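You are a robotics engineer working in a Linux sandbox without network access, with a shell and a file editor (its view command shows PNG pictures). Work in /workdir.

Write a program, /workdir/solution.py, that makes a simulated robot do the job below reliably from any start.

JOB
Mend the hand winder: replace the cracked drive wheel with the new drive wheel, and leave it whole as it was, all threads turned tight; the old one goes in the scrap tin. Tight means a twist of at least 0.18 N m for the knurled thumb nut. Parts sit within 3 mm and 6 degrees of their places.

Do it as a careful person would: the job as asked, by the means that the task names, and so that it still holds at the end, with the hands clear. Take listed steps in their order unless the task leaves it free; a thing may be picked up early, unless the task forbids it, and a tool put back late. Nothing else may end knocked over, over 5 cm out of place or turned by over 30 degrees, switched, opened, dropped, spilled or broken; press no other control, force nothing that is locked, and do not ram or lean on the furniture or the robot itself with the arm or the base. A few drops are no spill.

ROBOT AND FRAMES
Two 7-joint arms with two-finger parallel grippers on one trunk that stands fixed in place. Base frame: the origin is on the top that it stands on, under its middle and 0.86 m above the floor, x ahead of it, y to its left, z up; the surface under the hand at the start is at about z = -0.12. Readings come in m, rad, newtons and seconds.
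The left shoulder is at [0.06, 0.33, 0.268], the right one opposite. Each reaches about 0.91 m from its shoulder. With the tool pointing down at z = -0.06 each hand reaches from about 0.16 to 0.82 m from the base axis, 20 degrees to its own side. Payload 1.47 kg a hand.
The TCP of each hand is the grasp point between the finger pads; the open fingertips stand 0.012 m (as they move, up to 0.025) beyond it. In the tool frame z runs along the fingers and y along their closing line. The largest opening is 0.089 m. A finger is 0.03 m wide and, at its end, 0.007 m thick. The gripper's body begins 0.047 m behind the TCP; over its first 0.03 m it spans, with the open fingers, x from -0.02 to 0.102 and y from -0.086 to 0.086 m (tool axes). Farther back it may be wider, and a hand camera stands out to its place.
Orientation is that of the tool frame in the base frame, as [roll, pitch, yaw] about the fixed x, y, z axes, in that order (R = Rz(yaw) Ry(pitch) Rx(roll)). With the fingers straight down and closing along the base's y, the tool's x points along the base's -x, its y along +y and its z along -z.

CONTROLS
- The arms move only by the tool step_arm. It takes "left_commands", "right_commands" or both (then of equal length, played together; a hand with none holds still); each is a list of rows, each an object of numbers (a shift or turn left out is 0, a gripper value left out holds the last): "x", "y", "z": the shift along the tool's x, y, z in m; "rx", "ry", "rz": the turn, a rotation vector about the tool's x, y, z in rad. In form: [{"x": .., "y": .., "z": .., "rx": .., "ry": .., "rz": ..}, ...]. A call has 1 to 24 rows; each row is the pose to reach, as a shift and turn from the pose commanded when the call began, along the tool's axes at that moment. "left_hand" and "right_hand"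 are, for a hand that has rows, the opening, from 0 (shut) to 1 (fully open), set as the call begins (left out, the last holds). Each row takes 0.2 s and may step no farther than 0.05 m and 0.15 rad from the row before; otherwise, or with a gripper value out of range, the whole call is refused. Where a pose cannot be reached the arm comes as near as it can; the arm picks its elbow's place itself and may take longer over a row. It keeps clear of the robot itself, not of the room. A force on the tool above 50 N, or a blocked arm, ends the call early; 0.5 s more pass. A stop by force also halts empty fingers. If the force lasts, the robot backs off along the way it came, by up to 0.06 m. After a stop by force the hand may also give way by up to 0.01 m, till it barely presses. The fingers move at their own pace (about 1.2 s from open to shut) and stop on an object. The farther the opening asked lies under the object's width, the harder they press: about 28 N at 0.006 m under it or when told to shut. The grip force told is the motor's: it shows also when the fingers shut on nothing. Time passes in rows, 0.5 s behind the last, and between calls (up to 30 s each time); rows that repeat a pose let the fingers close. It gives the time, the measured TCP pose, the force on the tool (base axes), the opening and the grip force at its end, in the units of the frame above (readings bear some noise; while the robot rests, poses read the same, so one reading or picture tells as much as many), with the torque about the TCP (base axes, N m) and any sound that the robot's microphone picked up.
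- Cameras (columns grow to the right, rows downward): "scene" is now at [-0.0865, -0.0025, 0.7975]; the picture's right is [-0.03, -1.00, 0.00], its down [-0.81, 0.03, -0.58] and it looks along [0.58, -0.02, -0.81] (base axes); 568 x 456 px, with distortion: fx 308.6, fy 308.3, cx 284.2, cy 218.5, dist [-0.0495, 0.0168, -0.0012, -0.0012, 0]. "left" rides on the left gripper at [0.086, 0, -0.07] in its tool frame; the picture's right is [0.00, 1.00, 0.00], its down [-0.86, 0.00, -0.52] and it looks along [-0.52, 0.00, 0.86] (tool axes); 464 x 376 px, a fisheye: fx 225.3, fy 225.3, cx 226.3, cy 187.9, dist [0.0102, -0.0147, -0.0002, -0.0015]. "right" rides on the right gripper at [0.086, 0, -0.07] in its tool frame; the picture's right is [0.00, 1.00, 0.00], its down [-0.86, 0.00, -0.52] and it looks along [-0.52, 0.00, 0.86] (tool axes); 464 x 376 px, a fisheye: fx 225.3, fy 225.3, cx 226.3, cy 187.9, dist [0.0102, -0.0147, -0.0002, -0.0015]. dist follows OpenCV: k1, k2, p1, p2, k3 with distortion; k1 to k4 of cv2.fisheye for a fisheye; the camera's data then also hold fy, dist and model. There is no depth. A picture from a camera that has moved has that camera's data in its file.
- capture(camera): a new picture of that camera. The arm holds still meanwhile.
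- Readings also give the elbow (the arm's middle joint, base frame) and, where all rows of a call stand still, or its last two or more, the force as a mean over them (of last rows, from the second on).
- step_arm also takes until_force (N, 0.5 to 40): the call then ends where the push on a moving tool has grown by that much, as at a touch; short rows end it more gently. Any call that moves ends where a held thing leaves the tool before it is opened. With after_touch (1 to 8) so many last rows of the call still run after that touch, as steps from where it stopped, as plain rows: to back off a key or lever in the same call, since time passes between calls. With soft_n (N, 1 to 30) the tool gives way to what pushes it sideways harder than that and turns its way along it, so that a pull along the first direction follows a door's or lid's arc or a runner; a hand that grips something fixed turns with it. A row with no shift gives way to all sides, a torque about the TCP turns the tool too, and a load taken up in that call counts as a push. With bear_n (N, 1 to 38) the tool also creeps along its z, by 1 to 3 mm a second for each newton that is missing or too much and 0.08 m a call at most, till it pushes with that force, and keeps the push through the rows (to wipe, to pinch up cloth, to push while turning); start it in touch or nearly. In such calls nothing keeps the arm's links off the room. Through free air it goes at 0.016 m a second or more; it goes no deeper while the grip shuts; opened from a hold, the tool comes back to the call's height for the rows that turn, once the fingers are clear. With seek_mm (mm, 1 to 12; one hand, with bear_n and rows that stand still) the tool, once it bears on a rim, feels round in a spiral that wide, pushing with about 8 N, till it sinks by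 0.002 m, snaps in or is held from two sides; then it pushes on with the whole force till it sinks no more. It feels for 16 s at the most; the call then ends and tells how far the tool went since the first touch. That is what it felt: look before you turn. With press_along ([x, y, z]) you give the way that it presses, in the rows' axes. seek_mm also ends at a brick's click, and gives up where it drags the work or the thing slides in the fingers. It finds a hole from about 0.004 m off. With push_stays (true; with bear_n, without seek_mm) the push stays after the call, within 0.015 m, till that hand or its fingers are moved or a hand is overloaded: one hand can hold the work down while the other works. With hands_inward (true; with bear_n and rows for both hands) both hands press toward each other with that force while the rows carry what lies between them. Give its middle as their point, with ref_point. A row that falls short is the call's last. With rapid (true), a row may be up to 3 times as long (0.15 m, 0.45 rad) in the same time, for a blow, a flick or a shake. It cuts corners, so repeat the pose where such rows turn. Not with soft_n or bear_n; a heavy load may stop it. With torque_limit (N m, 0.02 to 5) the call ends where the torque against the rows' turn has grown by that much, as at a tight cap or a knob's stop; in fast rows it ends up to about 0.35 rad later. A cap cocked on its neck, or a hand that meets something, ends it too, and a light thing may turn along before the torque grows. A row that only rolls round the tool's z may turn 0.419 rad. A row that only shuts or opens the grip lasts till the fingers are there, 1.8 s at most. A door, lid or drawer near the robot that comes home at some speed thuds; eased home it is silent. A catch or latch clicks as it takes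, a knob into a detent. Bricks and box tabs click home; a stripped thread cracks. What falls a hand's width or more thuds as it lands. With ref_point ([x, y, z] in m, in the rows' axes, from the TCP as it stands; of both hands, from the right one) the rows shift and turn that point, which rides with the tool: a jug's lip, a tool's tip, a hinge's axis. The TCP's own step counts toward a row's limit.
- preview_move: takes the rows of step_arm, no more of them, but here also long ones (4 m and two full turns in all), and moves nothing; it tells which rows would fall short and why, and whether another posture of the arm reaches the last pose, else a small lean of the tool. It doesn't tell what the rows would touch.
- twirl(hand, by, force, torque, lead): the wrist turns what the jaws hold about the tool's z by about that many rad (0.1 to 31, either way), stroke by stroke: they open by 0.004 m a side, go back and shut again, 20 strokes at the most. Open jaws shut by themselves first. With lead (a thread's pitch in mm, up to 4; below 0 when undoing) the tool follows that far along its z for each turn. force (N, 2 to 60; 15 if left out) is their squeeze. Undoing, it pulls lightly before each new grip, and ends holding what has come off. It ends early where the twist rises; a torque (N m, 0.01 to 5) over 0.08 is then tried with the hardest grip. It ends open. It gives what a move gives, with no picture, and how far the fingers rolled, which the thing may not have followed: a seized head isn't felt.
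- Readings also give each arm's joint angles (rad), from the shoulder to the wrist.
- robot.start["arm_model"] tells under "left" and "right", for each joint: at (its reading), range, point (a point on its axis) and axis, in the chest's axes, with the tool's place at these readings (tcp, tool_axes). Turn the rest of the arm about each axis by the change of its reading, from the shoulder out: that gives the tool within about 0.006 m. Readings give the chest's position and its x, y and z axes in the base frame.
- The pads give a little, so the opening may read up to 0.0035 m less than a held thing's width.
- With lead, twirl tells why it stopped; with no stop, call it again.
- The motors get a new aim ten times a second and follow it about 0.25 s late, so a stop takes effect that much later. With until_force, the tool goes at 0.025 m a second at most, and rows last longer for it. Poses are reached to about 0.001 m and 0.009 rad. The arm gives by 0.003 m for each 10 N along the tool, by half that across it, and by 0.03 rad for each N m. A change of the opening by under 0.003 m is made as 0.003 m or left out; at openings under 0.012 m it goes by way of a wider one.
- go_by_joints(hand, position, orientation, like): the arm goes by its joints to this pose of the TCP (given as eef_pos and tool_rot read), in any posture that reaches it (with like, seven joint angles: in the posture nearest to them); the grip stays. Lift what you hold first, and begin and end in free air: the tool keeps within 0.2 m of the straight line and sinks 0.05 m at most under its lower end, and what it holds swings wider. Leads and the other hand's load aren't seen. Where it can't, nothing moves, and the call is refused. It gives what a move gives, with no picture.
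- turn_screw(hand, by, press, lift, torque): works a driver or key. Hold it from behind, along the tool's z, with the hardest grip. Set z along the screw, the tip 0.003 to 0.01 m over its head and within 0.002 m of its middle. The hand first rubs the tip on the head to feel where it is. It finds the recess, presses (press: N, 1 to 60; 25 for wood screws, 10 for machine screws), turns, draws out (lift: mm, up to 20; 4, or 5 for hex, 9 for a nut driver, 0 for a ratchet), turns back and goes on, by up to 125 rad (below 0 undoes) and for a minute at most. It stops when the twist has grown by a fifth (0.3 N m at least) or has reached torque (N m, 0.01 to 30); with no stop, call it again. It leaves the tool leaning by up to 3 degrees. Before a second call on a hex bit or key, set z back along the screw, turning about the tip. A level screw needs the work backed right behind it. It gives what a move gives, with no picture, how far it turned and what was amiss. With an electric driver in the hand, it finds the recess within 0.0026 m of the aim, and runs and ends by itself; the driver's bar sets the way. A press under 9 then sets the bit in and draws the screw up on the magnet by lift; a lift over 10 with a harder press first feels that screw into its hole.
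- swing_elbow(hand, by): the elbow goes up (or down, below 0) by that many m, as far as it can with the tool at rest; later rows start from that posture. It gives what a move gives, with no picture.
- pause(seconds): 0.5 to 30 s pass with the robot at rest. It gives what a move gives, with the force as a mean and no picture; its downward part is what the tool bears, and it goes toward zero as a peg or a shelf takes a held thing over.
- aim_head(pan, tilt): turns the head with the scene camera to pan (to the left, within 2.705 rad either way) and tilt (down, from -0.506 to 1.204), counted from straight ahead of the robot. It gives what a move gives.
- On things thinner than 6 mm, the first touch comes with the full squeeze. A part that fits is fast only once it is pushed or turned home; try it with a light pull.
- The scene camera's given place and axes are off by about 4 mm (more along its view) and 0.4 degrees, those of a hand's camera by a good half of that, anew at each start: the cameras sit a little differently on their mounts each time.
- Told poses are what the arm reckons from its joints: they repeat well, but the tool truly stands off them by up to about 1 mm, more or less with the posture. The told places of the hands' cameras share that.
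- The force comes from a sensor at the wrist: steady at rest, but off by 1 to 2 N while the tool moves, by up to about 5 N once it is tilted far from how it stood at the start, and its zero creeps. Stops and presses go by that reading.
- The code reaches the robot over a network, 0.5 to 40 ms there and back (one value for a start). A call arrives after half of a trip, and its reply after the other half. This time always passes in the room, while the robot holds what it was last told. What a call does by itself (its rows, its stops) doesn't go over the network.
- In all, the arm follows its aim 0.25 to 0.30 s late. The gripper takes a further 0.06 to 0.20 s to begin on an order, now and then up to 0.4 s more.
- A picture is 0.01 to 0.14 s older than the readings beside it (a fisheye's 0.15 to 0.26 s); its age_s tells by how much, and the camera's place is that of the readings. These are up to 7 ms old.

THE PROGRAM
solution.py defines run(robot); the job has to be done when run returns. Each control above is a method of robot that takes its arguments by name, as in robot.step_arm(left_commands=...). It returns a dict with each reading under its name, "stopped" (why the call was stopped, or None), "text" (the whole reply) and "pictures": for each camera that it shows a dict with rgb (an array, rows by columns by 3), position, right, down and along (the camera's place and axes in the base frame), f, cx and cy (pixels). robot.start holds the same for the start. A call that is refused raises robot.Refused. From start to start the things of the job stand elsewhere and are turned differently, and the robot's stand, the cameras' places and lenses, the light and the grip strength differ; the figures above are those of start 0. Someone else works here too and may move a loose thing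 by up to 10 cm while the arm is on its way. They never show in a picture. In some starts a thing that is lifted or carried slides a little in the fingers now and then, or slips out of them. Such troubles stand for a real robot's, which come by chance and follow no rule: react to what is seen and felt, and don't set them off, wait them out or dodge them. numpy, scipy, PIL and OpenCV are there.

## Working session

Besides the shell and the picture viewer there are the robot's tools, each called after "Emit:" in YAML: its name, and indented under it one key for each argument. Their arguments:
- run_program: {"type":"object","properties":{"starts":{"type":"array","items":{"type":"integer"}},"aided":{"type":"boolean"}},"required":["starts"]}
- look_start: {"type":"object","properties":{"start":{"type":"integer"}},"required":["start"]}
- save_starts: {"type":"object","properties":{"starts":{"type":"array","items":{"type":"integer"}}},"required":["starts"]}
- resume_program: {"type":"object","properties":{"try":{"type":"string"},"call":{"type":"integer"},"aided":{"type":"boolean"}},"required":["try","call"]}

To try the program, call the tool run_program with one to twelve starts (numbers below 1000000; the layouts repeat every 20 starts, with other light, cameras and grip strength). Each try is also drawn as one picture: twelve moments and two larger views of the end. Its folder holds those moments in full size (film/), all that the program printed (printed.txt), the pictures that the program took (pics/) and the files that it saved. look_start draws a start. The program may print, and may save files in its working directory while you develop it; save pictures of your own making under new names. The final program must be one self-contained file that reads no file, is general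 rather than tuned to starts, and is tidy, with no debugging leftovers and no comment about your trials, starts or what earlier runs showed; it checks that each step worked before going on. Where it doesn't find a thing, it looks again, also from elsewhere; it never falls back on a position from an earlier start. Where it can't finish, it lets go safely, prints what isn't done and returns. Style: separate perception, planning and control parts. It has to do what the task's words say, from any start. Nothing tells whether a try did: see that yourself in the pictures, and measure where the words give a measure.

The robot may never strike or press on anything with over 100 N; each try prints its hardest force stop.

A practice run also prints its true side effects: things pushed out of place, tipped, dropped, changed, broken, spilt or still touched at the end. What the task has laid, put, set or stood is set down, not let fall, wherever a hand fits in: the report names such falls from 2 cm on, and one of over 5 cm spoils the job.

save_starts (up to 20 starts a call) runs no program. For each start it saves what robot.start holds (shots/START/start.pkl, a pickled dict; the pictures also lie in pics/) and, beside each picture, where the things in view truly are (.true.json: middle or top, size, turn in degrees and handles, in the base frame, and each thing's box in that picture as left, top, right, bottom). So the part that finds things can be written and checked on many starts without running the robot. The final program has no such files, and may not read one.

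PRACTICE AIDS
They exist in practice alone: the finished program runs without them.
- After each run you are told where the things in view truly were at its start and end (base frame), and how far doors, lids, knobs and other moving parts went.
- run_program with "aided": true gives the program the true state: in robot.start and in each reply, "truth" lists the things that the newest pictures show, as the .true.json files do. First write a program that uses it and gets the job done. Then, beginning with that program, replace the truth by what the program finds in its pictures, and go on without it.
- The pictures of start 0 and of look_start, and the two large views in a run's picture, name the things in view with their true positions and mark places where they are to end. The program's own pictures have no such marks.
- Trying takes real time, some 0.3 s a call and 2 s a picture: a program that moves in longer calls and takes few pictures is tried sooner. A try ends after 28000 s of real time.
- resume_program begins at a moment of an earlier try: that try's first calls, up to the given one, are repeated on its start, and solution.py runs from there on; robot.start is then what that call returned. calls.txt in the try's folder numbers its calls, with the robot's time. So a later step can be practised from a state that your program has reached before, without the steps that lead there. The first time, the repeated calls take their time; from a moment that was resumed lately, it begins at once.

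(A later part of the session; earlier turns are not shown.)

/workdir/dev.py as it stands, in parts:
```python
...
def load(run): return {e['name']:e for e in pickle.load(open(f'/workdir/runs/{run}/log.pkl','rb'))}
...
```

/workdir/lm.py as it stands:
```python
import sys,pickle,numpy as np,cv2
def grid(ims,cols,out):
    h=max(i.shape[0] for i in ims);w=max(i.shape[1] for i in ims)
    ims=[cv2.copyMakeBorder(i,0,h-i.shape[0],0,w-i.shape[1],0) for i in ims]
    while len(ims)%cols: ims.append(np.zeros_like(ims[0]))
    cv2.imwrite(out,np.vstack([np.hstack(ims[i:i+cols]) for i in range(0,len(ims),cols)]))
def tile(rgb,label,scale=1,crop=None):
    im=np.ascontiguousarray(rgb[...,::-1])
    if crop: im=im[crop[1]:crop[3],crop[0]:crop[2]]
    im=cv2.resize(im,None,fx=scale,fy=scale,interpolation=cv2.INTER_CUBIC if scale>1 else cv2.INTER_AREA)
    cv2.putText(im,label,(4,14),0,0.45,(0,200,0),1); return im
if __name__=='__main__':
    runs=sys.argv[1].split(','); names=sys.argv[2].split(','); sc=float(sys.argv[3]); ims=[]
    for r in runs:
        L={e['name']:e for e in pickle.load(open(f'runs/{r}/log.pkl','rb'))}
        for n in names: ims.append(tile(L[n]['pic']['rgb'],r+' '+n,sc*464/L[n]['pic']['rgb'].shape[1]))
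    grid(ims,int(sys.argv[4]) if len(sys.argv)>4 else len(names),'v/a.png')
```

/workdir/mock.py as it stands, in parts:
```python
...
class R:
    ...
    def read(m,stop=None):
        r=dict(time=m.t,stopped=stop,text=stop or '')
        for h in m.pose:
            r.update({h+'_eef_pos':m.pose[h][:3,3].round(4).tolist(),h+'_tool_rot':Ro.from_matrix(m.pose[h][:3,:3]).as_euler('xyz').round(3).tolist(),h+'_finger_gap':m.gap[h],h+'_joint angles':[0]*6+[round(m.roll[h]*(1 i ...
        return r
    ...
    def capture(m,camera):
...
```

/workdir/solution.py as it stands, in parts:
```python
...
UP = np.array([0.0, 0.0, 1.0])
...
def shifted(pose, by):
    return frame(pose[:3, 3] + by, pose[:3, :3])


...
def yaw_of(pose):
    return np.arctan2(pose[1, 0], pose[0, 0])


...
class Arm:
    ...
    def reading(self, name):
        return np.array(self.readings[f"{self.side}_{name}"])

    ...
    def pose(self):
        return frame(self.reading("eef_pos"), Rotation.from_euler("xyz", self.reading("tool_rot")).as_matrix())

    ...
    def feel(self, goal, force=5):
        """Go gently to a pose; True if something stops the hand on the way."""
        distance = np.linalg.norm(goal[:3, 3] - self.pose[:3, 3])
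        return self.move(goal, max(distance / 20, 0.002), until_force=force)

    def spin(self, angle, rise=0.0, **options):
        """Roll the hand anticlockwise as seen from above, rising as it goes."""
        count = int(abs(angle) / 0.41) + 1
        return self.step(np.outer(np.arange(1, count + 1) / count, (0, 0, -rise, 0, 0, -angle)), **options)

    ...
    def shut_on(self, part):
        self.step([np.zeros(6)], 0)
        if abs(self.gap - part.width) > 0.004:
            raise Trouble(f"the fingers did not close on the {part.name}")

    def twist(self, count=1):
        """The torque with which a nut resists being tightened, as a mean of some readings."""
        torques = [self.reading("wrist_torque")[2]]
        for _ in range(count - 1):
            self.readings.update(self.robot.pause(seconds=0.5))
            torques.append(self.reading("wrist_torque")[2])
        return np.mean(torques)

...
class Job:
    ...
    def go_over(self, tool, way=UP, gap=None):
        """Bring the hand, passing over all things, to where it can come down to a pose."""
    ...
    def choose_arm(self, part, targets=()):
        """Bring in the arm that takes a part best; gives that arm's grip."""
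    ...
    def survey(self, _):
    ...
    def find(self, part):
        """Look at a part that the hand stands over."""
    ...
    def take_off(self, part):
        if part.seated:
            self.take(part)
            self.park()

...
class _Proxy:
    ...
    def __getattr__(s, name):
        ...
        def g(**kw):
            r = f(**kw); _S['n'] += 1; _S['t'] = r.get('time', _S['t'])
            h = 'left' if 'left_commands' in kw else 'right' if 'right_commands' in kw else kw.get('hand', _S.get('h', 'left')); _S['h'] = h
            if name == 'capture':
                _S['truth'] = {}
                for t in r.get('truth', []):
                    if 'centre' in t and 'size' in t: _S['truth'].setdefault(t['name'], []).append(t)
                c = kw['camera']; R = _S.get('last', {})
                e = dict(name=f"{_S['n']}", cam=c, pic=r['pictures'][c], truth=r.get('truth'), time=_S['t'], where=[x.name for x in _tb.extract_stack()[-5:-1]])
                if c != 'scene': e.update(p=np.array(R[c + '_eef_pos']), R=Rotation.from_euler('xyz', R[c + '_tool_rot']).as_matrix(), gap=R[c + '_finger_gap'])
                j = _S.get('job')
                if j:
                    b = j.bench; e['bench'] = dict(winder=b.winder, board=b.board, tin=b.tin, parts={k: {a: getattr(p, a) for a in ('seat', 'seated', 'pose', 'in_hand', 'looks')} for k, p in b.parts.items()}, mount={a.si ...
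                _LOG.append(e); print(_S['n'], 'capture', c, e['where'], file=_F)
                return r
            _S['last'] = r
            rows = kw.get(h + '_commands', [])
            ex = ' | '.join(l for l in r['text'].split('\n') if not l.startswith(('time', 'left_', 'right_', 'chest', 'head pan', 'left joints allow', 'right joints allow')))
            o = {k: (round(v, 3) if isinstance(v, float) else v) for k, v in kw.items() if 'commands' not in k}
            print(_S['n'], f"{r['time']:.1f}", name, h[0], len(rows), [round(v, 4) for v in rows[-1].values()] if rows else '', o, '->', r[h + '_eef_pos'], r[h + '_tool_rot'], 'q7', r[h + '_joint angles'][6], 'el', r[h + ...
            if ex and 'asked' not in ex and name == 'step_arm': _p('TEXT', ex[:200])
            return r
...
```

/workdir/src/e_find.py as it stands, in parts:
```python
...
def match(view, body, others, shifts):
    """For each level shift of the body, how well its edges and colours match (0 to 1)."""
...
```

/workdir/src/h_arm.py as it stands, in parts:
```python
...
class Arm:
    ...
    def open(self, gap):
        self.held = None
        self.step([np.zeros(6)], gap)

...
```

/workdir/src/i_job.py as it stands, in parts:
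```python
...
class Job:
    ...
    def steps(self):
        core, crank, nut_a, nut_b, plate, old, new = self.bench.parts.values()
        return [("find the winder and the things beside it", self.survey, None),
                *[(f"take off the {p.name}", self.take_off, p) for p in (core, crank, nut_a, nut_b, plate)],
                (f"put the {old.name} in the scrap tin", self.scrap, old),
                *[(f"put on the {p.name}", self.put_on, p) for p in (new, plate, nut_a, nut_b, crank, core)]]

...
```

Emit:
run_program:
  starts: [0,13,14,6]
  aided: true

```text
start 0: the program ran to its end; ended at 388 s after 219 calls; force stops 0; side effects: wd base was pushed out of place; wd bridge is still touched; picture: runs/014_start0/film.png
truly, at the start (base frame, m): large flywheel middle [0.568, -0.129, -0.07], turned 90.0 degrees; drive wheel middle [0.687, 0.078, -0.086], turned -123.0 degrees; bridge plate middle [0.568, -0.1, -0.068], turned 90.0 degrees; winding core middle [0.568, -0.072, -0.031], turned 90.0 degrees; knurled thumb nut middle [0.568, -0.19, -0.056], turned 90.0 degrees; knurled thumb nut middle [0.568, -0.01, -0.056], turned 90.0 degrees; hand crank middle [0.568, -0.129, -0.043], turned 90.0 degrees; scrap tin top [0.493, 0.15, -0.108], turned 90.0 degrees; scrap tin middle [0.493, 0.15, -0.098], turned 90.0 degrees; hand winder leaflet middle [0.308, -0.1, 0.013], turned 90.0 degrees; winder base middle [0.568, -0.1, -0.083], turned 90.0 degrees; mending board middle [0.578, -0.1, -0.116], turned 90.0 degrees; blue napkin middle [0.486, -0.525, -0.1], its own corners [[0.562, -0.591, -0.116], [0.571, -0.444, -0.114], [0.407, -0.441, -0.116], [0.404, -0.609, -0.098]], 41% lying open; napkin tray middle [0.573, -0.525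, -0.1], turned 90.0 degrees; red napkin middle [0.663, -0.522, -0.098], its own corners [[0.742, -0.609, -0.116], [0.723, -0.441, -0.099], [0.577, -0.445, -0.114], [0.582, -0.602, -0.116]], 40% lying open
truly, at the end (base frame, m): large flywheel middle [0.54, -0.327, -0.034], turned 7.0 degrees; drive wheel middle [0.687, 0.078, -0.086], turned -123.0 degrees; bridge plate middle [0.577, -0.322, 0.0], turned 7.0 degrees; winding core middle [0.688, -0.236, -0.081], turned 127.0 degrees; knurled thumb nut middle [0.459, -0.1, -0.104], turned -128.0 degrees; knurled thumb nut middle [0.659, -0.313, -0.022], turned -94.0 degrees; hand crank middle [0.458, -0.22, -0.093], turned 0.0 degrees; cracked drive wheel middle [0.598, -0.32, -0.035], turned 6.0 degrees; scrap tin top [0.493, 0.15, -0.108], turned 90.0 degrees; winder base middle [0.568, -0.323, -0.049], turned 7.0 degrees; napkin tray middle [0.573, -0.525, -0.1], turned 90.0 degrees; red napkin middle [0.663, -0.522, -0.098], its own corners [[0.742, -0.609, -0.116], [0.723, -0.441, -0.099], [0.577, -0.445, -0.114], [0.582, -0.602, -0.116]], 40% lying open; blue napkin middle [0.486, -0.525, -0.1], its own corners [[0.562, -0.591, -0.116], [0.571, -0.444, -0.114], [0.407, -0.441, -0.116], [0.404, -0.609, -0.098]], 41% lying open; mending board middle [0.578, -0.1, -0.116], turned 90.0 degrees; hand winder leaflet middle [0.308, -0.1, 0.013], turned 90.0 degrees
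[68 111s] TEXT heard: pop
[187 322s] TEXT stopped in row 3 (right hand): the held thing left the tool; the commanded pose is now the measured one
[187 322s] TROUBLE the thumb nut by the core slipped out of the fingers
Trouble as I tried to take off the thumb nut by the core: the thumb nut by the core slipped out of the fingers
[187 322s] recover 
[204 375s] TROUBLE the bridge plate does not come free
Trouble as I tried to take off the bridge plate: the bridge plate does not come free
[204 375s] recover 
[210 383s] TROUBLE the bridge plate has shifted in the fingers
Trouble as I tried to take off the bridge plate: the bridge plate has shifted in the fingers
[210 383s] recover 
[213 385s] TROUBLE the bridge plate has shifted in the fingers
Trouble as I tried to take off the bridge plate: the bridge plate has shifted in the fingers
[213 385s] recover 
[216 386s] TROUBLE the bridge plate has shifted in the fingers
Trouble as I tried to take off the bridge plate: the bridge plate has shifted in the fingers
[216 386s] recover 
[219 388s] TROUBLE the bridge plate has shifted in the fingers
The hand could not be cleared: the bridge plate has shifted in the fingers
Not done: take off the bridge plate; put the cracked drive wheel in the scrap tin; put on the new drive wheel; put on the bridge plate; put on the thumb nut by the crank; put on the thumb nut by the core; put on the hand crank; put on the winding core
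[219 388s] end

start 13: the program ran to its end; ended at 1342 s after 902 calls; force stops 0; side effects: none; picture: runs/014_start13/film.png
truly, at the start (base frame, m): large flywheel middle [0.332, 0.129, 0.05], turned -90.0 degrees; drive wheel middle [0.15, -0.128, 0.031], turned -160.0 degrees; bridge plate middle [0.332, 0.1, 0.052], turned -90.0 degrees; winding core middle [0.332, 0.072, 0.089], turned -90.0 degrees; knurled thumb nut middle [0.332, 0.19, 0.064], turned -90.0 degrees; knurled thumb nut middle [0.332, 0.01, 0.064], turned -90.0 degrees; hand crank middle [0.332, 0.129, 0.077], turned -90.0 degrees; scrap tin top [0.407, -0.15, 0.012], turned -90.0 degrees; hand winder leaflet middle [0.592, 0.1, 0.133], turned -90.0 degrees; blue napkin middle [0.414, 0.525, 0.02], its own corners [[0.337, 0.591, 0.004], [0.329, 0.444, 0.006], [0.492, 0.441, 0.004], [0.495, 0.609, 0.022]], 41% lying open; napkin tray middle [0.327, 0.525, 0.02], turned -90.0 degrees; scrap tin middle [0.407, -0.15, 0.022], turned -90.0 degrees; red napkin middle [0.237, 0.522, 0.022], its own corners [[0.157, 0.609, 0.004], [0.177, 0.441, 0.021], [0.323, 0.445, 0.006], [0.317, 0.602, 0.004]], 40% lying open; winder base middle [0.332, 0.1, 0.037], turned -90.0 degrees; mending board middle [0.322, 0.1, 0.004], turned -90.0 degrees
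truly, at the end (base frame, m): large flywheel middle [0.331, 0.129, 0.05], turned -91.0 degrees; bridge plate middle [0.33, 0.101, 0.052], turned -91.0 degrees; winding core middle [0.33, 0.071, 0.089], turned -90.0 degrees; knurled thumb nut middle [0.332, 0.19, 0.064], turned 152.0 degrees; knurled thumb nut middle [0.329, 0.01, 0.064], turned 163.0 degrees; hand crank middle [0.331, 0.129, 0.078], turned -91.0 degrees; cracked drive wheel middle [0.407, -0.149, 0.038], turned 0.0 degrees; scrap tin top [0.407, -0.15, 0.012], turned -90.0 degrees; blue napkin middle [0.414, 0.525, 0.02], its own corners [[0.337, 0.591, 0.004], [0.329, 0.444, 0.006], [0.492, 0.441, 0.004], [0.495, 0.609, 0.022]], 41% lying open; napkin tray middle [0.327, 0.525, 0.02], turned -90.0 degrees; red napkin middle [0.237, 0.522, 0.022], its own corners [[0.157, 0.609, 0.004], [0.177, 0.441, 0.021], [0.323, 0.445, 0.006], [0.317, 0.602, 0.004]], 40% lying open
[68 119s] TEXT heard: pop
[600 918s] TROUBLE the thumb nut by the core does not get tight
Trouble as I tried to put on the thumb nut by the core: the thumb nut by the core does not get tight
[600 918s] recover 
[843 1259s] TROUBLE the fingers met something on their way to the hand crank
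Trouble as I tried to put on the hand crank: the fingers met something on their way to the hand crank
[843 1259s] recover 
The winder is mended.
[902 1342s] end

start 14: the program ran to its end; ended at 1323 s after 930 calls; force stops 0; side effects: none; picture: runs/014_start14/film.png
truly, at the start (base frame, m): large flywheel middle [0.568, -0.129, -0.07], turned 90.0 degrees; drive wheel middle [0.724, 0.064, -0.086], turned -61.0 degrees; bridge plate middle [0.568, -0.1, -0.068], turned 90.0 degrees; winding core middle [0.568, -0.072, -0.031], turned 90.0 degrees; knurled thumb nut middle [0.568, -0.19, -0.056], turned 90.0 degrees; knurled thumb nut middle [0.568, -0.01, -0.056], turned 90.0 degrees; hand crank middle [0.568, -0.129, -0.043], turned 90.0 degrees; scrap tin top [0.552, 0.126, -0.108], turned 151.0 degrees; scrap tin middle [0.552, 0.126, -0.098], turned 151.0 degrees; hand winder leaflet middle [0.308, -0.1, 0.013], turned 90.0 degrees; winder base middle [0.568, -0.1, -0.083], turned 90.0 degrees; mending board middle [0.578, -0.1, -0.116], turned 90.0 degrees; blue napkin middle [0.486, -0.525, -0.1], its own corners [[0.562, -0.591, -0.116], [0.571, -0.444, -0.114], [0.407, -0.441, -0.116], [0.404, -0.609, -0.098]], 41% lying open; napkin tray middle [0.573, -0.525, -0.1], turned 90.0 degrees
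truly, at the end (base frame, m): large flywheel middle [0.565, -0.13, -0.07], turned 89.0 degrees; drive wheel middle [0.566, -0.073, -0.068], turned -152.0 degrees; bridge plate middle [0.565, -0.102, -0.068], turned 88.0 degrees; winding core middle [0.454, 0.018, -0.081], turned 0.0 degrees; knurled thumb nut middle [0.535, -0.281, -0.104], turned 171.0 degrees; knurled thumb nut middle [0.634, -0.261, -0.104], turned 44.0 degrees; hand crank middle [0.695, -0.201, -0.093], turned 90.0 degrees; cracked drive wheel middle [0.552, 0.127, -0.082], turned 0.0 degrees; scrap tin top [0.552, 0.126, -0.108], turned 151.0 degrees; blue napkin middle [0.486, -0.525, -0.1], its own corners [[0.562, -0.591, -0.116], [0.571, -0.444, -0.114], [0.407, -0.441, -0.116], [0.404, -0.609, -0.098]], 41% lying open; napkin tray middle [0.573, -0.525, -0.1], turned 90.0 degrees
[72 118s] TEXT heard: pop
[503 766s] TROUBLE the thumb nut by the crank does not get tight
Trouble as I tried to put on the thumb nut by the crank: the thumb nut by the crank does not get tight
[503 766s] recover 
[624 930s] TROUBLE the thumb nut by the crank does not go on
Trouble as I tried to put on the thumb nut by the crank: the thumb nut by the crank does not go on
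[624 930s] recover 
[791 1139s] TROUBLE the thumb nut by the crank does not get tight
Trouble as I tried to put on the thumb nut by the crank: the thumb nut by the crank does not get tight
[791 1139s] recover 
[915 1302s] TROUBLE the thumb nut by the crank does not go on
Trouble as I tried to put on the thumb nut by the crank: the thumb nut by the crank does not go on
[915 1302s] recover 
Not done: put on the thumb nut by the crank; put on the thumb nut by the core; put on the hand crank; put on the winding core
[930 1323s] end

start 6: the program ran to its end; ended at 1774 s after 1268 calls; force stops 0; side effects: none; picture: runs/014_start6/film.png
truly, at the start (base frame, m): large flywheel middle [0.332, 0.129, 0.05], turned -90.0 degrees; drive wheel middle [0.214, -0.068, 0.034], turned -103.0 degrees; bridge plate middle [0.332, 0.1, 0.052], turned -90.0 degrees; winding core middle [0.332, 0.072, 0.089], turned -90.0 degrees; knurled thumb nut middle [0.332, 0.19, 0.064], turned -90.0 degrees; knurled thumb nut middle [0.332, 0.01, 0.064], turned -90.0 degrees; hand crank middle [0.332, 0.129, 0.077], turned -90.0 degrees; scrap tin top [0.407, -0.15, 0.012], turned -90.0 degrees; hand winder leaflet middle [0.595, 0.074, 0.133], turned -89.0 degrees; scrap tin middle [0.407, -0.15, 0.022], turned -90.0 degrees; winder base middle [0.332, 0.1, 0.037], turned -90.0 degrees; mending board middle [0.322, 0.1, 0.004], turned -90.0 degrees; blue napkin middle [0.414, 0.525, 0.02], its own corners [[0.337, 0.591, 0.004], [0.329, 0.444, 0.006], [0.492, 0.441, 0.004], [0.495, 0.609, 0.022]], 41% lying open; napkin tray middle [0.327, 0.525, 0.02], turned -90.0 degrees; red napkin middle [0.237, 0.522, 0.022], its own corners [[0.157, 0.609, 0.004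], [0.177, 0.441, 0.021], [0.323, 0.445, 0.006], [0.317, 0.602, 0.004]], 40% lying open
truly, at the end (base frame, m): large flywheel middle [0.334, 0.131, 0.05], turned -91.0 degrees; drive wheel middle [0.333, 0.073, 0.052], turned -179.0 degrees; bridge plate middle [0.334, 0.101, 0.052], turned -91.0 degrees; winding core middle [0.2, -0.17, 0.039], turned -94.0 degrees; knurled thumb nut middle [0.335, 0.192, 0.064], turned 127.0 degrees; knurled thumb nut middle [0.332, 0.012, 0.064], turned 107.0 degrees; hand crank middle [0.202, 0.061, 0.027], turned 0.0 degrees; cracked drive wheel middle [0.408, -0.15, 0.038], turned -1.0 degrees; scrap tin top [0.408, -0.149, 0.012], turned -90.0 degrees; blue napkin middle [0.414, 0.525, 0.02], its own corners [[0.337, 0.591, 0.004], [0.329, 0.444, 0.006], [0.492, 0.441, 0.004], [0.495, 0.609, 0.022]], 41% lying open; napkin tray middle [0.327, 0.525, 0.02], turned -90.0 degrees; red napkin middle [0.237, 0.522, 0.022], its own corners [[0.157, 0.609, 0.004], [0.177, 0.441, 0.021], [0.323, 0.445, 0.006], [0.317, 0.602, 0.004]], 40% lying open
[70 114s] TEXT heard: pop
[603 866s] TROUBLE the thumb nut by the core does not get tight
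Trouble as I tried to put on the thumb nut by the core: the thumb nut by the core does not get tight
[603 866s] recover 
[819 1167s] TROUBLE the thumb nut by the core does not get tight
Trouble as I tried to put on the thumb nut by the core: the thumb nut by the core does not get tight
[819 1167s] recover 
[1059 1482s] TROUBLE the thumb nut by the core does not get tight
Trouble as I tried to put on the thumb nut by the core: the thumb nut by the core does not get tight
[1059 1482s] recover 
[1260 1760s] TROUBLE the thumb nut by the core does not get tight
Trouble as I tried to put on the thumb nut by the core: the thumb nut by the core does not get tight
[1260 1760s] recover 
Not done: put on the thumb nut by the core; put on the hand crank; put on the winding core
[1268 1774s] end
```

```bash
cd /workdir; cat > show.py <<'E'
import sys,re
run=sys.argv[1]; a,b=int(sys.argv[2]),int(sys.argv[3]); full=len(sys.argv)>4; n=0
for l in open(f'/workdir/runs/{run}/steps.txt'):
    m=re.match(r'(\d+) ',l)
    if m: n=int(m.group(1))
    if a<=n<=b:
        if not full: l=re.sub(r"el \[[^]]*\] ","",l)
        l=l.replace('step_arm ','').replace("'until_force'",'uf').replace("'torque_limit'",'tl').replace("'right_hand'",'g').replace("'left_hand'",'g').replace('0.0,','0,').replace('-0,','0,').replace(', ',',').replace(' {} ',' ').replace('; the commanded pose is now the measured one','').replace('stopped in row','row')
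        l=re.sub(r' \((left|right) hand\)','',l); l=re.sub(r'(?<![\d])0\.(\d)',r'.\1',l)
        print(l.rstrip()[:230])
E
python show.py 014_start0 150 204
```

```text
150 250.2 r 5 [0,0,-.0003,0,0,-1.978] -> [.5678,-.0102,-.0356] [-3.138,0,-2.74] q7 -2.688 F [3.6,.6,-.1] T [-.02,-.01,-.02] gap .0255
151 251.3 r 1 [0,0,0,0,0,.0] {g: .383} -> [.5666,-.0107,-.0357] [-3.138,0,-2.749] q7 -2.681 F [.3,.3,-.3] T [-.04,.04,.0] gap .0345
152 254.8 r 14 [0,0,-.0001,0,0,5.631] -> [.567,-.0101,-.0358] [-3.141,-.005,-2.098] q7 2.238 F [.2,-.2,-.2] T [.03,.03,.0] gap .0345
153 256.2 r 1 [0,0,0,0,0,.0] {g: .0} -> [.5675,-.0102,-.0356] [-3.14,-.004,-2.096] q7 2.238 F [2.1,-.5,-.2] T [-.02,.02,-.01] gap .0255
154 259.3 r 13 [0,0,-.0008,0,0,-5.188] -> [.5673,-.0103,-.0347] [-3.138,.002,3.097] q7 -2.29 F [1.0,-2.1,-.1] T [-.02,-.06,.01] gap .0255
155 260.4 r 1 [0,0,0,0,0,.0] {g: .383} -> [.5666,-.0104,-.0348] [-3.138,.002,3.097] q7 -2.29 F [.1,.1,-.1] T [-.02,.01,.0] gap .0345
156 263.6 r 13 [0,0,0,0,0,5.24] -> [.5676,-.0104,-.0349] [3.14,-.003,-2.15] q7 2.271 F [0,.3,-.2] T [-.06,.01,.0] gap .0345
157 264.9 r 1 [0,0,0,0,0,.0] {g: .0} -> [.5676,-.0103,-.0352] [-3.142,-.003,-2.148] q7 2.271 F [1.6,-.2,-.1] T [-.04,.02,-.01] gap .0255
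158 268.3 r 13 [0,0,-.0008,0,0,-5.221] -> [.5674,-.01,-.0346] [-3.137,-.002,3.077] q7 -2.283 F [1.1,-.1,-.2] T [-.03,.02,-.02] gap .0255
159 269.2 r 1 [0,0,0,0,0,.0] {g: .383} -> [.5673,-.01,-.0346] [-3.137,-.002,3.077] q7 -2.283 F [.2,.4,.1] T [-.06,.02,.0] gap .0336
160 272.4 r 13 [0,0,-.0007,0,0,5.233] -> [.5675,-.0108,-.033] [3.141,-.001,-2.164] q7 2.281 F [.3,.2,-.1] T [-.04,.05,.0] gap .0336
161 273.5 r 1 [0,0,0,0,0,.0] {g: .0} -> [.5671,-.0109,-.0339] [3.141,-.002,-2.154] q7 2.274 F [1.0,.1,-.1] T [-.06,.04,-.01] gap .026
162 276.6 r 13 [0,0,-.0008,0,0,-5.224] -> [.5667,-.01,-.0329] [-3.14,-.005,3.068] q7 -2.288 F [.3,0,.4] T [-.07,0,.02] gap .026
163 277.6 r 1 [0,0,0,0,0,.0] {g: .383} -> [.5667,-.01,-.033] [-3.14,-.005,3.068] q7 -2.288 F [.5,.3,-.2] T [-.05,.07,.0] gap .034
164 280.7 r 13 [0,0,.0001,0,0,5.238] -> [.5674,-.0098,-.0325] [-3.142,-.002,-2.175] q7 2.306 F [-.2,.3,.0] T [-.06,-.04,.0] gap .034
165 282.1 r 1 [0,0,0,0,0,.0] {g: .0} -> [.5672,-.0105,-.0327] [3.141,-.003,-2.173] q7 2.304 F [-.1,.3,.5] T [-.07,-.02,.0] gap .0255
166 285.2 r 13 [0,0,-.0008,0,0,-5.254] -> [.567,-.0101,-.0316] [-3.138,-.002,3.086] q7 -2.3 F [1.1,-.5,-.1] T [-.01,.07,.02] gap .0255
167 286.1 r 1 [0,0,0,0,0,.0] {g: .383} -> [.5669,-.0101,-.0317] [-3.14,-.002,3.084] q7 -2.299 F [.2,.3,-.2] T [-.05,.03,.0] gap .0345
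168 289.3 r 13 [0,0,.0006,0,0,5.249] -> [.567,-.0099,-.0323] [-3.14,-.004,-2.169] q7 2.299 F [.4,.6,-.1] T [-.1,.07,.0] gap .0345
169 290.6 r 1 [0,0,0,0,0,.0] {g: .0} -> [.5671,-.0104,-.032] [-3.14,-.002,-2.169] q7 2.297 F [.2,.2,.6] T [-.04,.06,-.01] gap .0255
170 293.9 r 13 [0,0,-.0008,0,0,-5.247] -> [.5669,-.0102,-.0313] [3.141,-.002,3.082] q7 -2.297 F [.6,-.4,2.8] T [-.07,.07,-.03] gap .0255
171 295.0 r 1 [0,0,0,0,0,.0] {g: .383} -> [.5667,-.0105,-.0323] [-3.135,-.002,3.079] q7 -2.292 F [.2,0,-.2] T [0,.03,.0] gap .034
172 298.1 r 13 [0,0,-.0009,0,0,5.242] -> [.5671,-.01,-.0309] [3.142,-.003,-2.166] q7 2.285 F [.1,0,.2] T [0,.01,.0] gap .034
173 299.3 r 1 [0,0,0,0,0,.0] {g: .0} -> [.5675,-.0103,-.0309] [3.141,-.004,-2.164] q7 2.285 F [1.3,.2,.0] T [-.08,.03,-.01] gap .0255
174 302.5 r 13 [0,0,-.0008,0,0,-5.235] -> [.5673,-.0101,-.0299] [-3.138,-.004,3.074] q7 -2.286 F [-.1,-.1,-.1] T [-.02,.04,.01] gap .0255
175 304.0 r 1 [0,0,0,0,0,.0] {g: .383} -> [.5673,-.0101,-.0299] [-3.138,-.004,3.074] q7 -2.286 F [0,.2,-.1] T [-.03,0,.0] gap .034
176 307.1 r 13 [0,0,.0007,0,0,5.236] -> [.5668,-.011,-.0312] [3.142,-.005,-2.17] q7 2.293 F [.2,.7,.1] T [-.09,.03,.0] gap .034
177 308.3 r 1 [0,0,0,0,0,.0] {g: .0} -> [.5674,-.0105,-.0308] [3.142,-.008,-2.168] q7 2.295 F [-.7,-.6,.7] T [-.05,.01,.0] gap .0255
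178 311.4 r 13 [0,0,-.0008,0,0,-5.245] -> [.5666,-.0101,-.0299] [-3.136,-.003,3.084] q7 -2.3 F [0,.5,-.2] T [-.06,0,-.01] gap .0255
179 313.0 r 5 [0,0,-.004,0,0,.0] {uf: 3} -> [.5671,-.0106,-.0259] [-3.137,-.002,3.079] q7 -2.299 F [.1,0,-.5] T [-.01,.01,-.01] gap .0255
180 314.1 r 3 [0,0,-.004,0,0,.0] {uf: 5} -> [.5669,-.0102,-.0222] [-3.137,-.002,3.079] q7 -2.3 F [-.1,.8,-.3] T [-.03,.02,.0] gap .0255
181 316.1 r 6 [0,0,0,0,0,2.3] -> [.5674,-.01,-.0225] [3.142,.002,.782] q7 -.309 F [.3,1.1,-.3] T [.16,.05,-.03] gap .0255
182 316.8 r 1 [0,0,0,0,0,.0] -> [.5674,-.01,-.0225] [3.142,.003,.785] q7 -.312 F [.4,.9,.2] T [.1,.08,-.03] gap .0255
183 capture right ['g','take_off','take','look']
## see_held ('thumb nut by the core',([-3.6,0,.0],[0,0,-.0]),'err [-2.4,-2.8,7.4] yaw -134.7/6.0 tilt 0/0') cpu .0
## see_held ('thumb nut by the core',([-.1,-.1,-.2],[-.1,-.2,-.0]),'err [-2.5,-2.7,7.6] yaw -134.7/6.0 tilt 0/0') cpu .0
184 318.6 r 6 [0,0,-.012,0,0,.0] {uf: 15} -> [.5631,-.0107,-.0201] [-3.138,.011,.789] q7 -.312 F [2.3,3.8,-14.3] T [.19,.01,.02] gap .0255
185 319.6 r 1 [-.0002,-.0001,-.0146,0,0,.0] -> [.563,-.0157,-.0049] [3.14,.021,.785] q7 -.305 F [-1.4,-4.0,-16.8] T [0,.12,.05] gap .0255
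186 320.4 r 1 [-.0051,-.0297,.0007,-.001,.0001,-.0474] -> [.5399,-.0017,-.006] [3.135,.028,.824] q7 -.29 F [.3,-5.9,-17.7] T [-.14,.01,.02] gap .0255
187 321.6 r 7 [.0015,-.0034,-.0005,.0197,.0229,.9467] -> [.5419,.008,.004] [-3.135,-.005,.458] q7 .012 F [.2,.2,.3] T [-.03,.01,.0] gap .0 row 3: the held thing left the tool
## TEXT row 3: the held thing left the tool
## TROUBLE the thumb nut by the core slipped out of the fingers
## recover
188 322.8 r 1 [0,0,0,0,0,.0] {g: .169} -> [.5419,.0082,.0042] [-3.135,-.005,.458] q7 .012 F [.1,.1,.1] T [-.02,.02,.0] gap .0147
189 323.7 r 1 [.0001,-.0002,-.0241,0,0,.0] -> [.5412,.0081,.0274] [-3.133,-.005,.459] q7 .021 F [.3,.1,.1] T [-.01,.03,.0] gap .0147
## take_off thumb nut by the core
## take_off bridge plate
190 324.6 r 2 [-.0129,.0544,-.0015,-.0005,.0008,.0914] -> [.5542,-.0469,.0291] [-3.134,-.007,.365] q7 .009 F [0,0,.1] T [-.01,.01,-.01] gap .0147
191 327.2 r 10 [-.0003,-.0007,.0008,-.002,-.0109,-1.2943] -> [.5535,-.0456,.0284] [3.141,.003,1.661] q7 -1.136 F [.3,-.1,-.1] T [.02,.04,-.01] gap .0147
192 328.6 r 2 [-.0561,.0077,.0002,.0007,.003,.098] {g: .721} -> [.5664,-.1014,.0283] [-3.14,-.002,1.567] q7 -1.159 F [0,.4,-.1] T [-.06,0,.0] gap .0637
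193 329.4 r 1 [0,0,0,0,0,.0] -> [.5665,-.1013,.0282] [-3.14,-.002,1.567] q7 -1.159 F [.2,.2,-.1] T [-.03,.02,.0] gap .0637
194 capture right ['take_off','take','find','look']
## see_winder (True,'[551.8,-86.3,-112.0] -83.50 err [-1.2,.7] 97.0') cpu 68.1
195 360.1 r 1 [.0151,-.0149,0,-.0015,-.0021,-.1191] {g: .721} -> [.5524,-.0862,.0283] [3.141,-.002,1.682] q7 -1.222 F [.3,0,.3] T [0,.03,.0] gap .0637
196 360.9 r 1 [0,0,0,0,0,.0] -> [.5513,-.0859,.0281] [-3.14,-.002,1.682] q7 -1.222 F [-.1,.1,.0] T [-.02,-.02,.0] gap .0637
197 capture right ['take_off','take','find','look']
## see_winder (True,'[551.8,-86.4,-112.0] -83.49 err [-1.2,.6] 97.0') cpu .3
198 362.0 r 1 [-.0004,.0003,0,-.0016,-.002,-.0054] -> [.5513,-.0859,.0281] [-3.14,-.002,1.682] q7 -1.222 F [.1,.1,.3] T [-.01,0,.0] gap .0637
199 366.8 r 21 [-.0005,.0004,.0697,-.0016,-.002,-.0054] {uf: 5} -> [.5523,-.0867,-.0412] [3.138,0,1.691] q7 -1.22 F [.2,.1,.0] T [-.02,.02,.0] gap .0637
200 368.1 r 4 [.0005,-.0007,.0064,.0036,0,.0036] {uf: 5} -> [.551,-.0866,-.0482] [3.138,.002,1.691] q7 -1.218 F [.4,.1,.0] T [-.01,.04,.0] gap .0637
201 370.0 r 1 [0,0,0,0,0,.0] {g: .0} -> [.5515,-.0866,-.0479] [-3.138,.002,1.689] q7 -1.22 F [.1,.1,.5] T [.32,.01,.09] gap .0439
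202 370.7 r 1 [0,0,0,0,0,.0] -> [.5517,-.0865,-.0477] [-3.138,.001,1.691] q7 -1.22 F [-.1,0,.8] T [-.24,.05,-.07] gap .0439
203 capture right ['g','take_off','take','look']
## see_held ('bridge plate',([-.2,-.8,.0],[0,0,3.7]),'err [-1.2,-.4,.2] yaw -83.4/97.0 tilt 0/0') cpu .0
## see_held ('bridge plate',([.1,0,-.2],[1.2,-2.9,.4]),'err [-1.2,-.3,.4] yaw -83.4/97.0 tilt 0/0') cpu .0
204 374.6 r 17 [0,-.0001,-.033,0,0,-.0] {uf: 15} -> [.5505,-.0848,-.0227] [-3.138,.014,1.686] q7 -1.197 F [.6,2.7,-4.8] T [-.17,-.1,.02] gap .0439 row 16: TOUCH; ,as far along as the tool got
## TROUBLE the bridge plate does not come free
## recover
```

```bash
cd /workdir; grep -n "^## put_on\|^## insert" runs/014_start13/steps.txt | head -20 | tr '\n' ' '; echo; awk '/^## put_on thumb nut by the crank/{f=1} f&&/^[0-9]/{print $1; exit}' runs/014_start13/steps.txt; cat > sh2.py <<'E'
import sys,re
run=sys.argv[1]; a,b=int(sys.argv[2]),int(sys.argv[3]); n=0; out=[]
for l in open(f'/workdir/runs/{run}/steps.txt'):
    m=re.match(r'(\d+) ',l)
    if m: n=int(m.group(1))
    if a<=n<=b:
        q=re.match(r"(\d+) \S+ (\w+) \w (\d+) (\[.*?\])? (\{.*\}) -> (\[.*?\]) (\[.*?\]) q7 (\S+) el (\[.*?\]) F (\[.*?\]) T (\[.*?\]) gap (\S+)(.*)",l)
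        if not q: out.append('\n'+l.strip()[:150]+'\n'); continue
        T=eval(q[11]); F=eval(q[10]); p=eval(q[6])
        if q[2]=='pause': out.append(f"p{T[2]:.2f}"); continue
        if q[2]!='step_arm': out.append(q[2]); continue
        r=eval(q[4])
        if 'hand' in q[5] and not any(r): out.append('open' if float(q[12])>0.03 else 'shut'); continue
        if abs(r[5]-0.07)<1e-3: out.append(f"s{T[2]:.2f}"); continue
        out.append(f"<{n} rz{r[5]:.1f} dz{r[2]*1e3:.1f} z{p[2]*1e3:.1f} q{float(q[8]):.1f} Fz{F[2]} T{T[2]}{' STOP' if 'asked' in q[13] or 'TOUCH' in q[13] else ''}>")
print(' '.join(out))
E
python sh2.py 014_start13 385 601
```

```text
284:## put_on new drive wheel 313:## insert new drive wheel 324:## put_on bridge plate 350:## insert bridge plate 361:## put_on thumb nut by the crank 387:## insert thumb nut by the crank 495:## put_on thumb nut by the core 521:## insert thumb nut by the core 727:## put_on thumb nut by the core 789:## insert thumb nut by the core 997:## put_on hand crank 1011:## put_on hand crank 1039:## insert hand crank 1050:## put_on winding core 1072:## insert winding core 
292
p0.16 p0.16 p0.16 p0.02 
## twist 0.148 cpu 0.0
 s0.11 s0.15 s0.17 s0.23 p0.23 p0.03 p0.13 p0.10 
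## twist 0.144 cpu 0.0
 s0.42 p0.39 p0.30 p0.06 p0.20 
## twist 0.274 cpu 0.0
 open <403 rz-0.0 dz-33.5 z116.1 q-1.6 Fz0.3 T0.02> <404 rz0.0 dz0.0 z116.0 q-1.6 Fz0.1 T0.01> 
405 capture left ['run', 'g', 'put_on', 'look']
 
## see_winder (True, '[329.3, 99.0, 7.0] 90.27 err [-1.7, -1.0] -90.0') cpu 0.3
 
## height_over_seat ('thumb nut by the crank', 1.1) cpu 0.0
 
## put_on thumb nut by the core
 <406 rz0.2 dz2.0 z113.4 q-1.9 Fz0.3 T0.01> <407 rz-1.2 dz-0.0 z114.1 q-0.7 Fz0.2 T0.01> <408 rz0.1 dz0.8 z112.9 q-0.9 Fz0.4 T0.01> <409 rz0.0 dz0.0 z113.0 q-0.9 Fz0.3 T0.01> 
410 capture left ['put_on', 'take', 'find', 'look']
 
## see_part (True, 'thumb nut by the core', [421.9, -44.5, 7.0], 'err [-1.2, 0.5, -1.0] yaw 90.3/130.0 tilt 0/0') cpu 0.2
 <411 rz-0.0 dz0.0 z114.1 q-0.9 Fz0.5 T0.01> <412 rz0.0 dz73.3 z40.2 q-1.0 Fz0.3 T0.0> <413 rz0.0 dz5.4 z34.9 q-1.0 Fz0.0 T0.01> shut <415 rz0.0 dz0.0 z34.7 q-1.0 Fz0.4 T0.01> 
416 capture left ['g', 'put_on', 'take', 'look']
 
## see_held ('thumb nut by the core', ([-0.5, 0.0, 0.0], [-0.0, -0.0, -0.0]), 'err [-0.4, 1.0, -1.0] yaw 90.3/129.0 tilt 0/0') cpu 0.0
 
## see_held ('thumb nut by the core', ([0.9, 0.0, -0.7], [-0.1, -2.0, 0.0]), 'err [-0.4, 0.2, -0.3] yaw 90.3/129.0 tilt 0/0') cpu 0.0
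 <417 rz0.0 dz-12.0 z46.9 q-1.0 Fz-0.6 T0.0> <418 rz0.0 dz-66.6 z114.0 q-0.9 Fz-0.3 T0.0> <419 rz0.1 dz-0.1 z113.1 q-0.9 Fz-0.2 T0.02> <420 rz-3.0 dz-0.4 z113.0 q2.0 Fz0.0 T0.01> <421 rz0.1 dz-0.3 z113.2 q2.1 Fz-0.5 T0.01> <422 rz0.0 dz0.0 z113.3 q2.1 Fz-0.5 T0.01> 
423 capture left ['g', 'put_on', 'peek', 'look']
 
## see_held ('thumb nut by the core', ([0.5, -0.3, -0.5], [-0.5, -0.7, -0.3]), 'err [-0.3, 0.7, -0.2] yaw -104.3/-65.0 tilt 0/1') cpu 0.0
 
## see_slide (True, 'thumb nut by the core', 'err [-0.4, -0.7, -1.4] yaw -104.3/-65.0 tilt 0/1') cpu 0.0
 
## see_winder (True, '[329.7, 100.2, 7.0] 90.18 err [-1.3, 0.2] -90.0') cpu 0.4
 <424 rz0.0 dz-0.1 z113.8 q2.2 Fz-0.1 T0.01> 
## insert thumb nut by the core
 <425 rz-0.0 dz14.1 z99.9 q2.1 Fz-0.3 T0.01> <426 rz-0.0 dz3.7 z95.7 q2.1 Fz-0.3 T0.01> <427 rz-0.0 dz2.5 z93.5 q2.0 Fz-0.4 T0.01> <428 rz-0.0 dz15.8 z89.1 q2.0 Fz-0.1 T0.01 STOP> <429 rz0.0 dz1.0 z89.0 q2.0 Fz0.2 T0.01> <430 rz5.0 dz0.8 z87.7 q-2.8 Fz-1.0 T0.03> open <432 rz-5.8 dz-0.4 z87.6 q2.8 Fz0.1 T0.0> shut <434 rz5.8 dz0.9 z86.4 q-2.8 Fz0.1 T-0.01> open <436 rz-5.7 dz0.3 z86.4 q2.9 Fz0.3 T0.01> shut <438 rz5.9 dz0.9 z85.4 q-2.9 Fz0.7 T0.03> open <440 rz-5.9 dz-0.6 z86.2 q2.9 Fz0.1 T0.01> shut <442 rz5.9 dz0.9 z85.2 q-2.9 Fz0.6 T0.03> open <444 rz-5.8 dz0.5 z84.8 q2.9 Fz0.3 T0.01> shut <446 rz5.8 dz0.9 z83.7 q-2.9 Fz0.2 T0.01> open <448 rz-5.8 dz-0.6 z84.8 q2.9 Fz0.0 T0.01> shut <450 rz5.8 dz0.9 z84.0 q-2.9 Fz0.4 T0.03> open <452 rz-5.9 dz0.4 z83.5 q2.9 Fz0.2 T0.02> shut <454 rz5.9 dz0.9 z83.1 q-1.1 Fz0.7 T-0.04 STOP> s0.08 s0.07 s0.09 s0.09 s0.16 s0.22 p0.11 p0.04 p0.08 p0.05 
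## twist 0.1 cpu 0.0
 s0.23 p0.10 p0.13 p0.11 p0.04 
## twist 0.122 cpu 0.0
 s0.29 p0.18 p0.12 p0.02 p0.06 
## twist 0.134 cpu 0.0
 s0.32 p0.21 p0.08 p0.11 p0.10 
## twist 0.164 cpu 0.0
 s0.39 p0.23 p0.17 p0.10 p0.15 
## twist 0.208 cpu 0.0
 s0.28 p0.15 p0.06 p0.15 p0.08 
## twist 0.144 cpu 0.0
 s0.28 p0.09 p0.12 p0.12 p0.11 
## twist 0.144 cpu 0.0
 s0.23 p0.13 p0.10 p0.10 p0.08 
## twist 0.128 cpu 0.0
 s0.20 s0.17 s0.11 s0.07 s0.38 p0.33 p0.23 p0.06 p0.22 
## twist 0.244 cpu 0.0
 s0.45 p0.15 p0.16 p0.08 p0.22 
## twist 0.212 cpu 0.0
 s0.38 p0.27 p0.15 p0.16 p0.11 
## twist 0.214 cpu 0.0
 s0.27 p0.09 p0.03 p0.03 p0.18 
## twist 0.12 cpu 0.0
 s0.29 p0.07 p0.21 p0.18 p0.01 
## twist 0.152 cpu 0.0
 s0.23 p0.20 p0.14 p0.07 p0.09 
## twist 0.146 cpu 0.0
 s0.18 s0.11 open <537 rz-5.8 dz0.5 z82.5 q2.9 Fz0.1 T0.01> shut s0.14 s0.12 s0.20 s0.16 s0.34 p0.17 p0.24 p0.04 p0.18 
## twist 0.194 cpu 0.0
 s0.28 p0.14 p0.09 p0.17 p0.06 
## twist 0.148 cpu 0.0
 s0.30 p0.17 p0.12 p0.07 p0.02 
## twist 0.136 cpu 0.0
 s0.27 p0.17 p0.22 p0.07 p0.07 
## twist 0.16 cpu 0.0
 s0.23 p0.17 p0.05 p0.17 p0.06 
## twist 0.136 cpu 0.0
 s0.22 p0.16 p0.09 p0.17 p0.16 
## twist 0.16 cpu 0.0
 s0.20 s0.18 s0.18 s0.24 p0.17 p0.18 p0.14 p0.16 
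## twist 0.178 cpu 0.0
 s0.27 p0.20 p0.13 p0.06 p0.10 
## twist 0.152 cpu 0.0
 s0.28 p0.18 p0.17 p0.21 p0.18 
## twist 0.204 cpu 0.0
 s0.25 p0.18 p0.14 p0.09 p0.10 
## twist 0.152 cpu 0.0
 s0.26 p0.14 p0.11 p0.13 p0.06 
## twist 0.14 cpu 0.0
 
## TROUBLE the thumb nut by the core does not get tight
 
## recover
 open
```

```bash
cd /workdir; cat > t13.py <<'E'
exec(open('dev.py').read())
L=pickle.load(open('runs/014_start13/log.pkl','rb'))
e=L[-1]; print([t for t in e['truth'] if 'nut' in t['name']]); print({t['name'] for t in e['truth']})
for e in L:
    ts=[(t['centre'],t['yaw']) for t in e['truth'] if 'nut' in t['name'] and 'centre' in t and t['centre'][2]>0.05]
    if int(e['name'])>290: print(e['name'],ts)
E
python t13.py | cut -c1-600; python sh2.py 014_start13 320 386 | tr -d '\n' | sed 's/## twist [0-9.]* cpu 0.0//g'
```

```text
[{'name': 'knurled thumb nut', 'centre': [0.332, 0.19, 0.064], 'size': [0.026, 0.026, 0.016], 'yaw': 152.0, 'tilt': 0, 'foot_top_z': [0.056, 0.072]}, {'name': 'knurled thumb nut', 'centre': [0.329, 0.01, 0.064], 'size': [0.026, 0.026, 0.016], 'yaw': 163.0, 'tilt': 0, 'foot_top_z': [0.056, 0.072]}]
{'scrap tin', 'cracked drive wheel', 'knurled thumb nut', 'winding core', 'mending board', 'large flywheel', 'hand winder leaflet', 'hand crank', 'winder base', 'bridge plate', 'drive wheel'}
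291 []
296 []
302 []
309 [([0.331, 0.151, 0.094], -175.0)]
405 [([0.331, 0.19, 0.064], 153.0)]
410 [([0.331, 0.19, 0.064], 153.0)]
416 [([0.331, 0.19, 0.064], 153.0)]
423 [([0.331, 0.19, 0.064], 153.0), ([0.32, -0.029, 0.095], -65.0)]
607 [([0.331, 0.19, 0.064], 152.0), ([0.33, 0.01, 0.064], -118.0)]
610 [([0.331, 0.19, 0.064], 152.0), ([0.33, 0.01, 0.064], -118.0)]
649 [([0.331, 0.19, 0.064], 152.0), ([0.331, 0.01, 0.079], 74.0)]
655 [([0.331, 0.19, 0.064], 152.0), ([0.32, -0.028, 0.094], -160.0)]
663 [([0.331, 0.19, 0.064], 152.0), ([0.33, 0.012, 0.081], -160.0)]
670 [([0.331, 0.19, 0.064], 152.0), ([0.332, 0.012, 0.081], -160.0)]
677 [([0.331, 0.19, 0.064], 152.0), ([0.329, 0.012, 0.081], -161.0)]
835 [([0.332, 0.19, 0.064], 152.0), ([0.329, 0.01, 0.064], 163.0)]
840 [([0.332, 0.19, 0.064], 152.0), ([0.329, 0.01, 0.064], 163.0)]
848 [([0.332, 0.19, 0.064], 152.0), ([0.329, 0.01, 0.064], 163.0)]
851 [([0.332, 0.19, 0.064], 152.0), ([0.329, 0.01, 0.064], 163.0)]
857 [([0.332, 0.19, 0.064], 152.0), ([0.329, 0.01, 0.064], 163.0)]
864 [([0.332, 0.19, 0.064], 152.0), ([0.329, 0.01, 0.064], 163.0)]
873 [([0.332, 0.19, 0.064], 152.0), ([0.329, 0.01, 0.064], 163.0)]
876 [([0.332, 0.19, 0.064], 152.0), ([0.329, 0.01, 0.064], 163.0)]
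882 [([0.332, 0.19, 0.064], 152.0), ([0.329, 0.01, 0.064], 163.0)]
887 [([0.332, 0.19, 0.064], 152.0), ([0.329, 0.01, 0.064], 163.0)]
896 [([0.332, 0.19, 0.064], 152.0), ([0.329, 0.01, 0.064], 163.0)]
shut <321 rz5.4 dz0.9 z87.3 q-2.5 Fz0.7 T0.02> <322 rz0.4 dz0.1 z87.3 q-2.9 Fz0.8 T0.0> open <324 rz-5.8 dz0.4 z86.7 q2.4 Fz0.8 T0.01> shut <326 rz5.4 dz0.9 z85.9 q-2.5 Fz0.7 T0.02> <327 rz0.4 dz0.1 z85.8 q-2.9 Fz0.4 T0.03> open <329 rz-5.8 dz-0.3 z85.9 q2.5 Fz0.5 T0.01> shut <331 rz5.4 dz0.9 z85.1 q-2.5 Fz0.7 T0.02> <332 rz0.4 dz0.1 z85.0 q-2.9 Fz0.5 T0.03> open <334 rz-5.8 dz-0.0 z85.3 q2.4 Fz0.3 T0.0> shut <336 rz5.4 dz0.9 z84.5 q-2.5 Fz0.4 T0.03> <337 rz0.5 dz0.1 z84.4 q-2.9 Fz0.8 T0.03> open <339 rz-5.8 dz0.1 z83.8 q2.4 Fz0.6 T0.0> shut <341 rz5.4 dz0.9 z83.2 q-2.5 Fz0.7 T0.03> <342 rz0.4 dz0.1 z83.1 q-2.9 Fz0.7 T0.03> open <344 rz-5.8 dz-0.3 z83.3 q2.4 Fz0.6 T0.01> shut <346 rz5.4 dz0.9 z82.6 q-0.7 Fz0.4 T-0.1 STOP> s0.20 s0.21 p0.09 p0.15 p0.08 p0.08  s0.28 p0.06 p0.12 p0.02 p0.04  s0.31 p0.12 p0.03 p0.15 p0.05  s0.38 p0.13 p0.21 p0.06 p0.14  s0.39 p0.16 p0.22 p0.11 p0.12  s0.38 p0.25 p0.15 p0.10 p0.17  s0.29 p0.17 p0.19 p0.12 p0.07  s0.10 s0.24 p0.16 p0.16
```

```bash
cd /workdir; cat > exp9.py <<'E'


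def _run(robot):
    job = Job(robot); b = job.bench
    job.survey(None); job.take_off(b.parts['core'])
    nut = b.parts['nut_b']; grip = job.choose_arm(nut); arm = job.arm
    job.go_over(nut.pose @ grip, UP, 0.046); job.find(nut); tool = nut.pose @ grip
    arm.feel(shifted(tool, 0.006 * UP)); arm.feel(tool); arm.shut_on(nut)
    def truth():
        robot.capture(camera=arm.side); T = _S['truth']
        n = min(T['knurled thumb nut'], key=lambda t: np.linalg.norm(np.array(t['centre'][:2]) - tool[:2, 3]))
        return f"nut {n['yaw']} z{n['centre'][2]} base {T['winder base'][0]['yaw']} {T['winder base'][0]['centre'][:2]} hand {np.degrees(yaw_of(arm.pose)):.0f}"
    def steps(a, n):
        o = []
        for k in range(n):
            arm.spin(a); o.append(f"{arm.twist():.2f}")
            if k % 3 == 2: o.append('(' + truth().split(' z')[0][4:] + f"/{np.degrees(yaw_of(arm.pose)):.0f})")
        print('steps', a, ' '.join(o), truth())
    def twirl(**k):
        t = arm.readings['time']; r = robot.twirl(hand=arm.side, **k); arm.readings.update(r)
        ex = ' | '.join(l for l in r['text'].split('\n') if not l.startswith(('time', 'left_', 'right_', 'chest', 'head pan', 'left joints allow', 'right joints allow')))
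        print(f"[{_S['n']}] twirl", k, f"{r['time'] - t:.0f}s", ex, 'STOPPED', r['stopped'], [x for x in r if x not in robot.start], 'gap', arm.gap, 'z', arm.pose[2, 3], 'roll', arm.roll, truth())
    print(_S['n'], truth(), arm.reading('grip_force'))
    steps(0.1, 6); steps(-0.1, 21); steps(0.1, 15)
    twirl(by=6, torque=0.25, lead=1)
    arm.shut_on(nut); steps(0.1, 12)
    twirl(by=6, torque=0.3, lead=1, force=30)
    twirl(by=1, torque=0.3, lead=1, force=30)
    twirl(by=-31, lead=-1, force=30)
    twirl(by=-15, lead=-1, force=30)
    arm.feel(shifted(arm.pose, 0.02 * UP), 8); print(truth())
    print(arm.feel(shifted(arm.pose, -0.03 * UP), 3), arm.pose[2, 3], truth())
    twirl(by=31, lead=1, force=30, torque=0.25)
    twirl(by=15, lead=1, force=30, torque=0.25)
E
cat src/[a-y]_*.py exp9.py > solution.py
```

```text
(no output)
```

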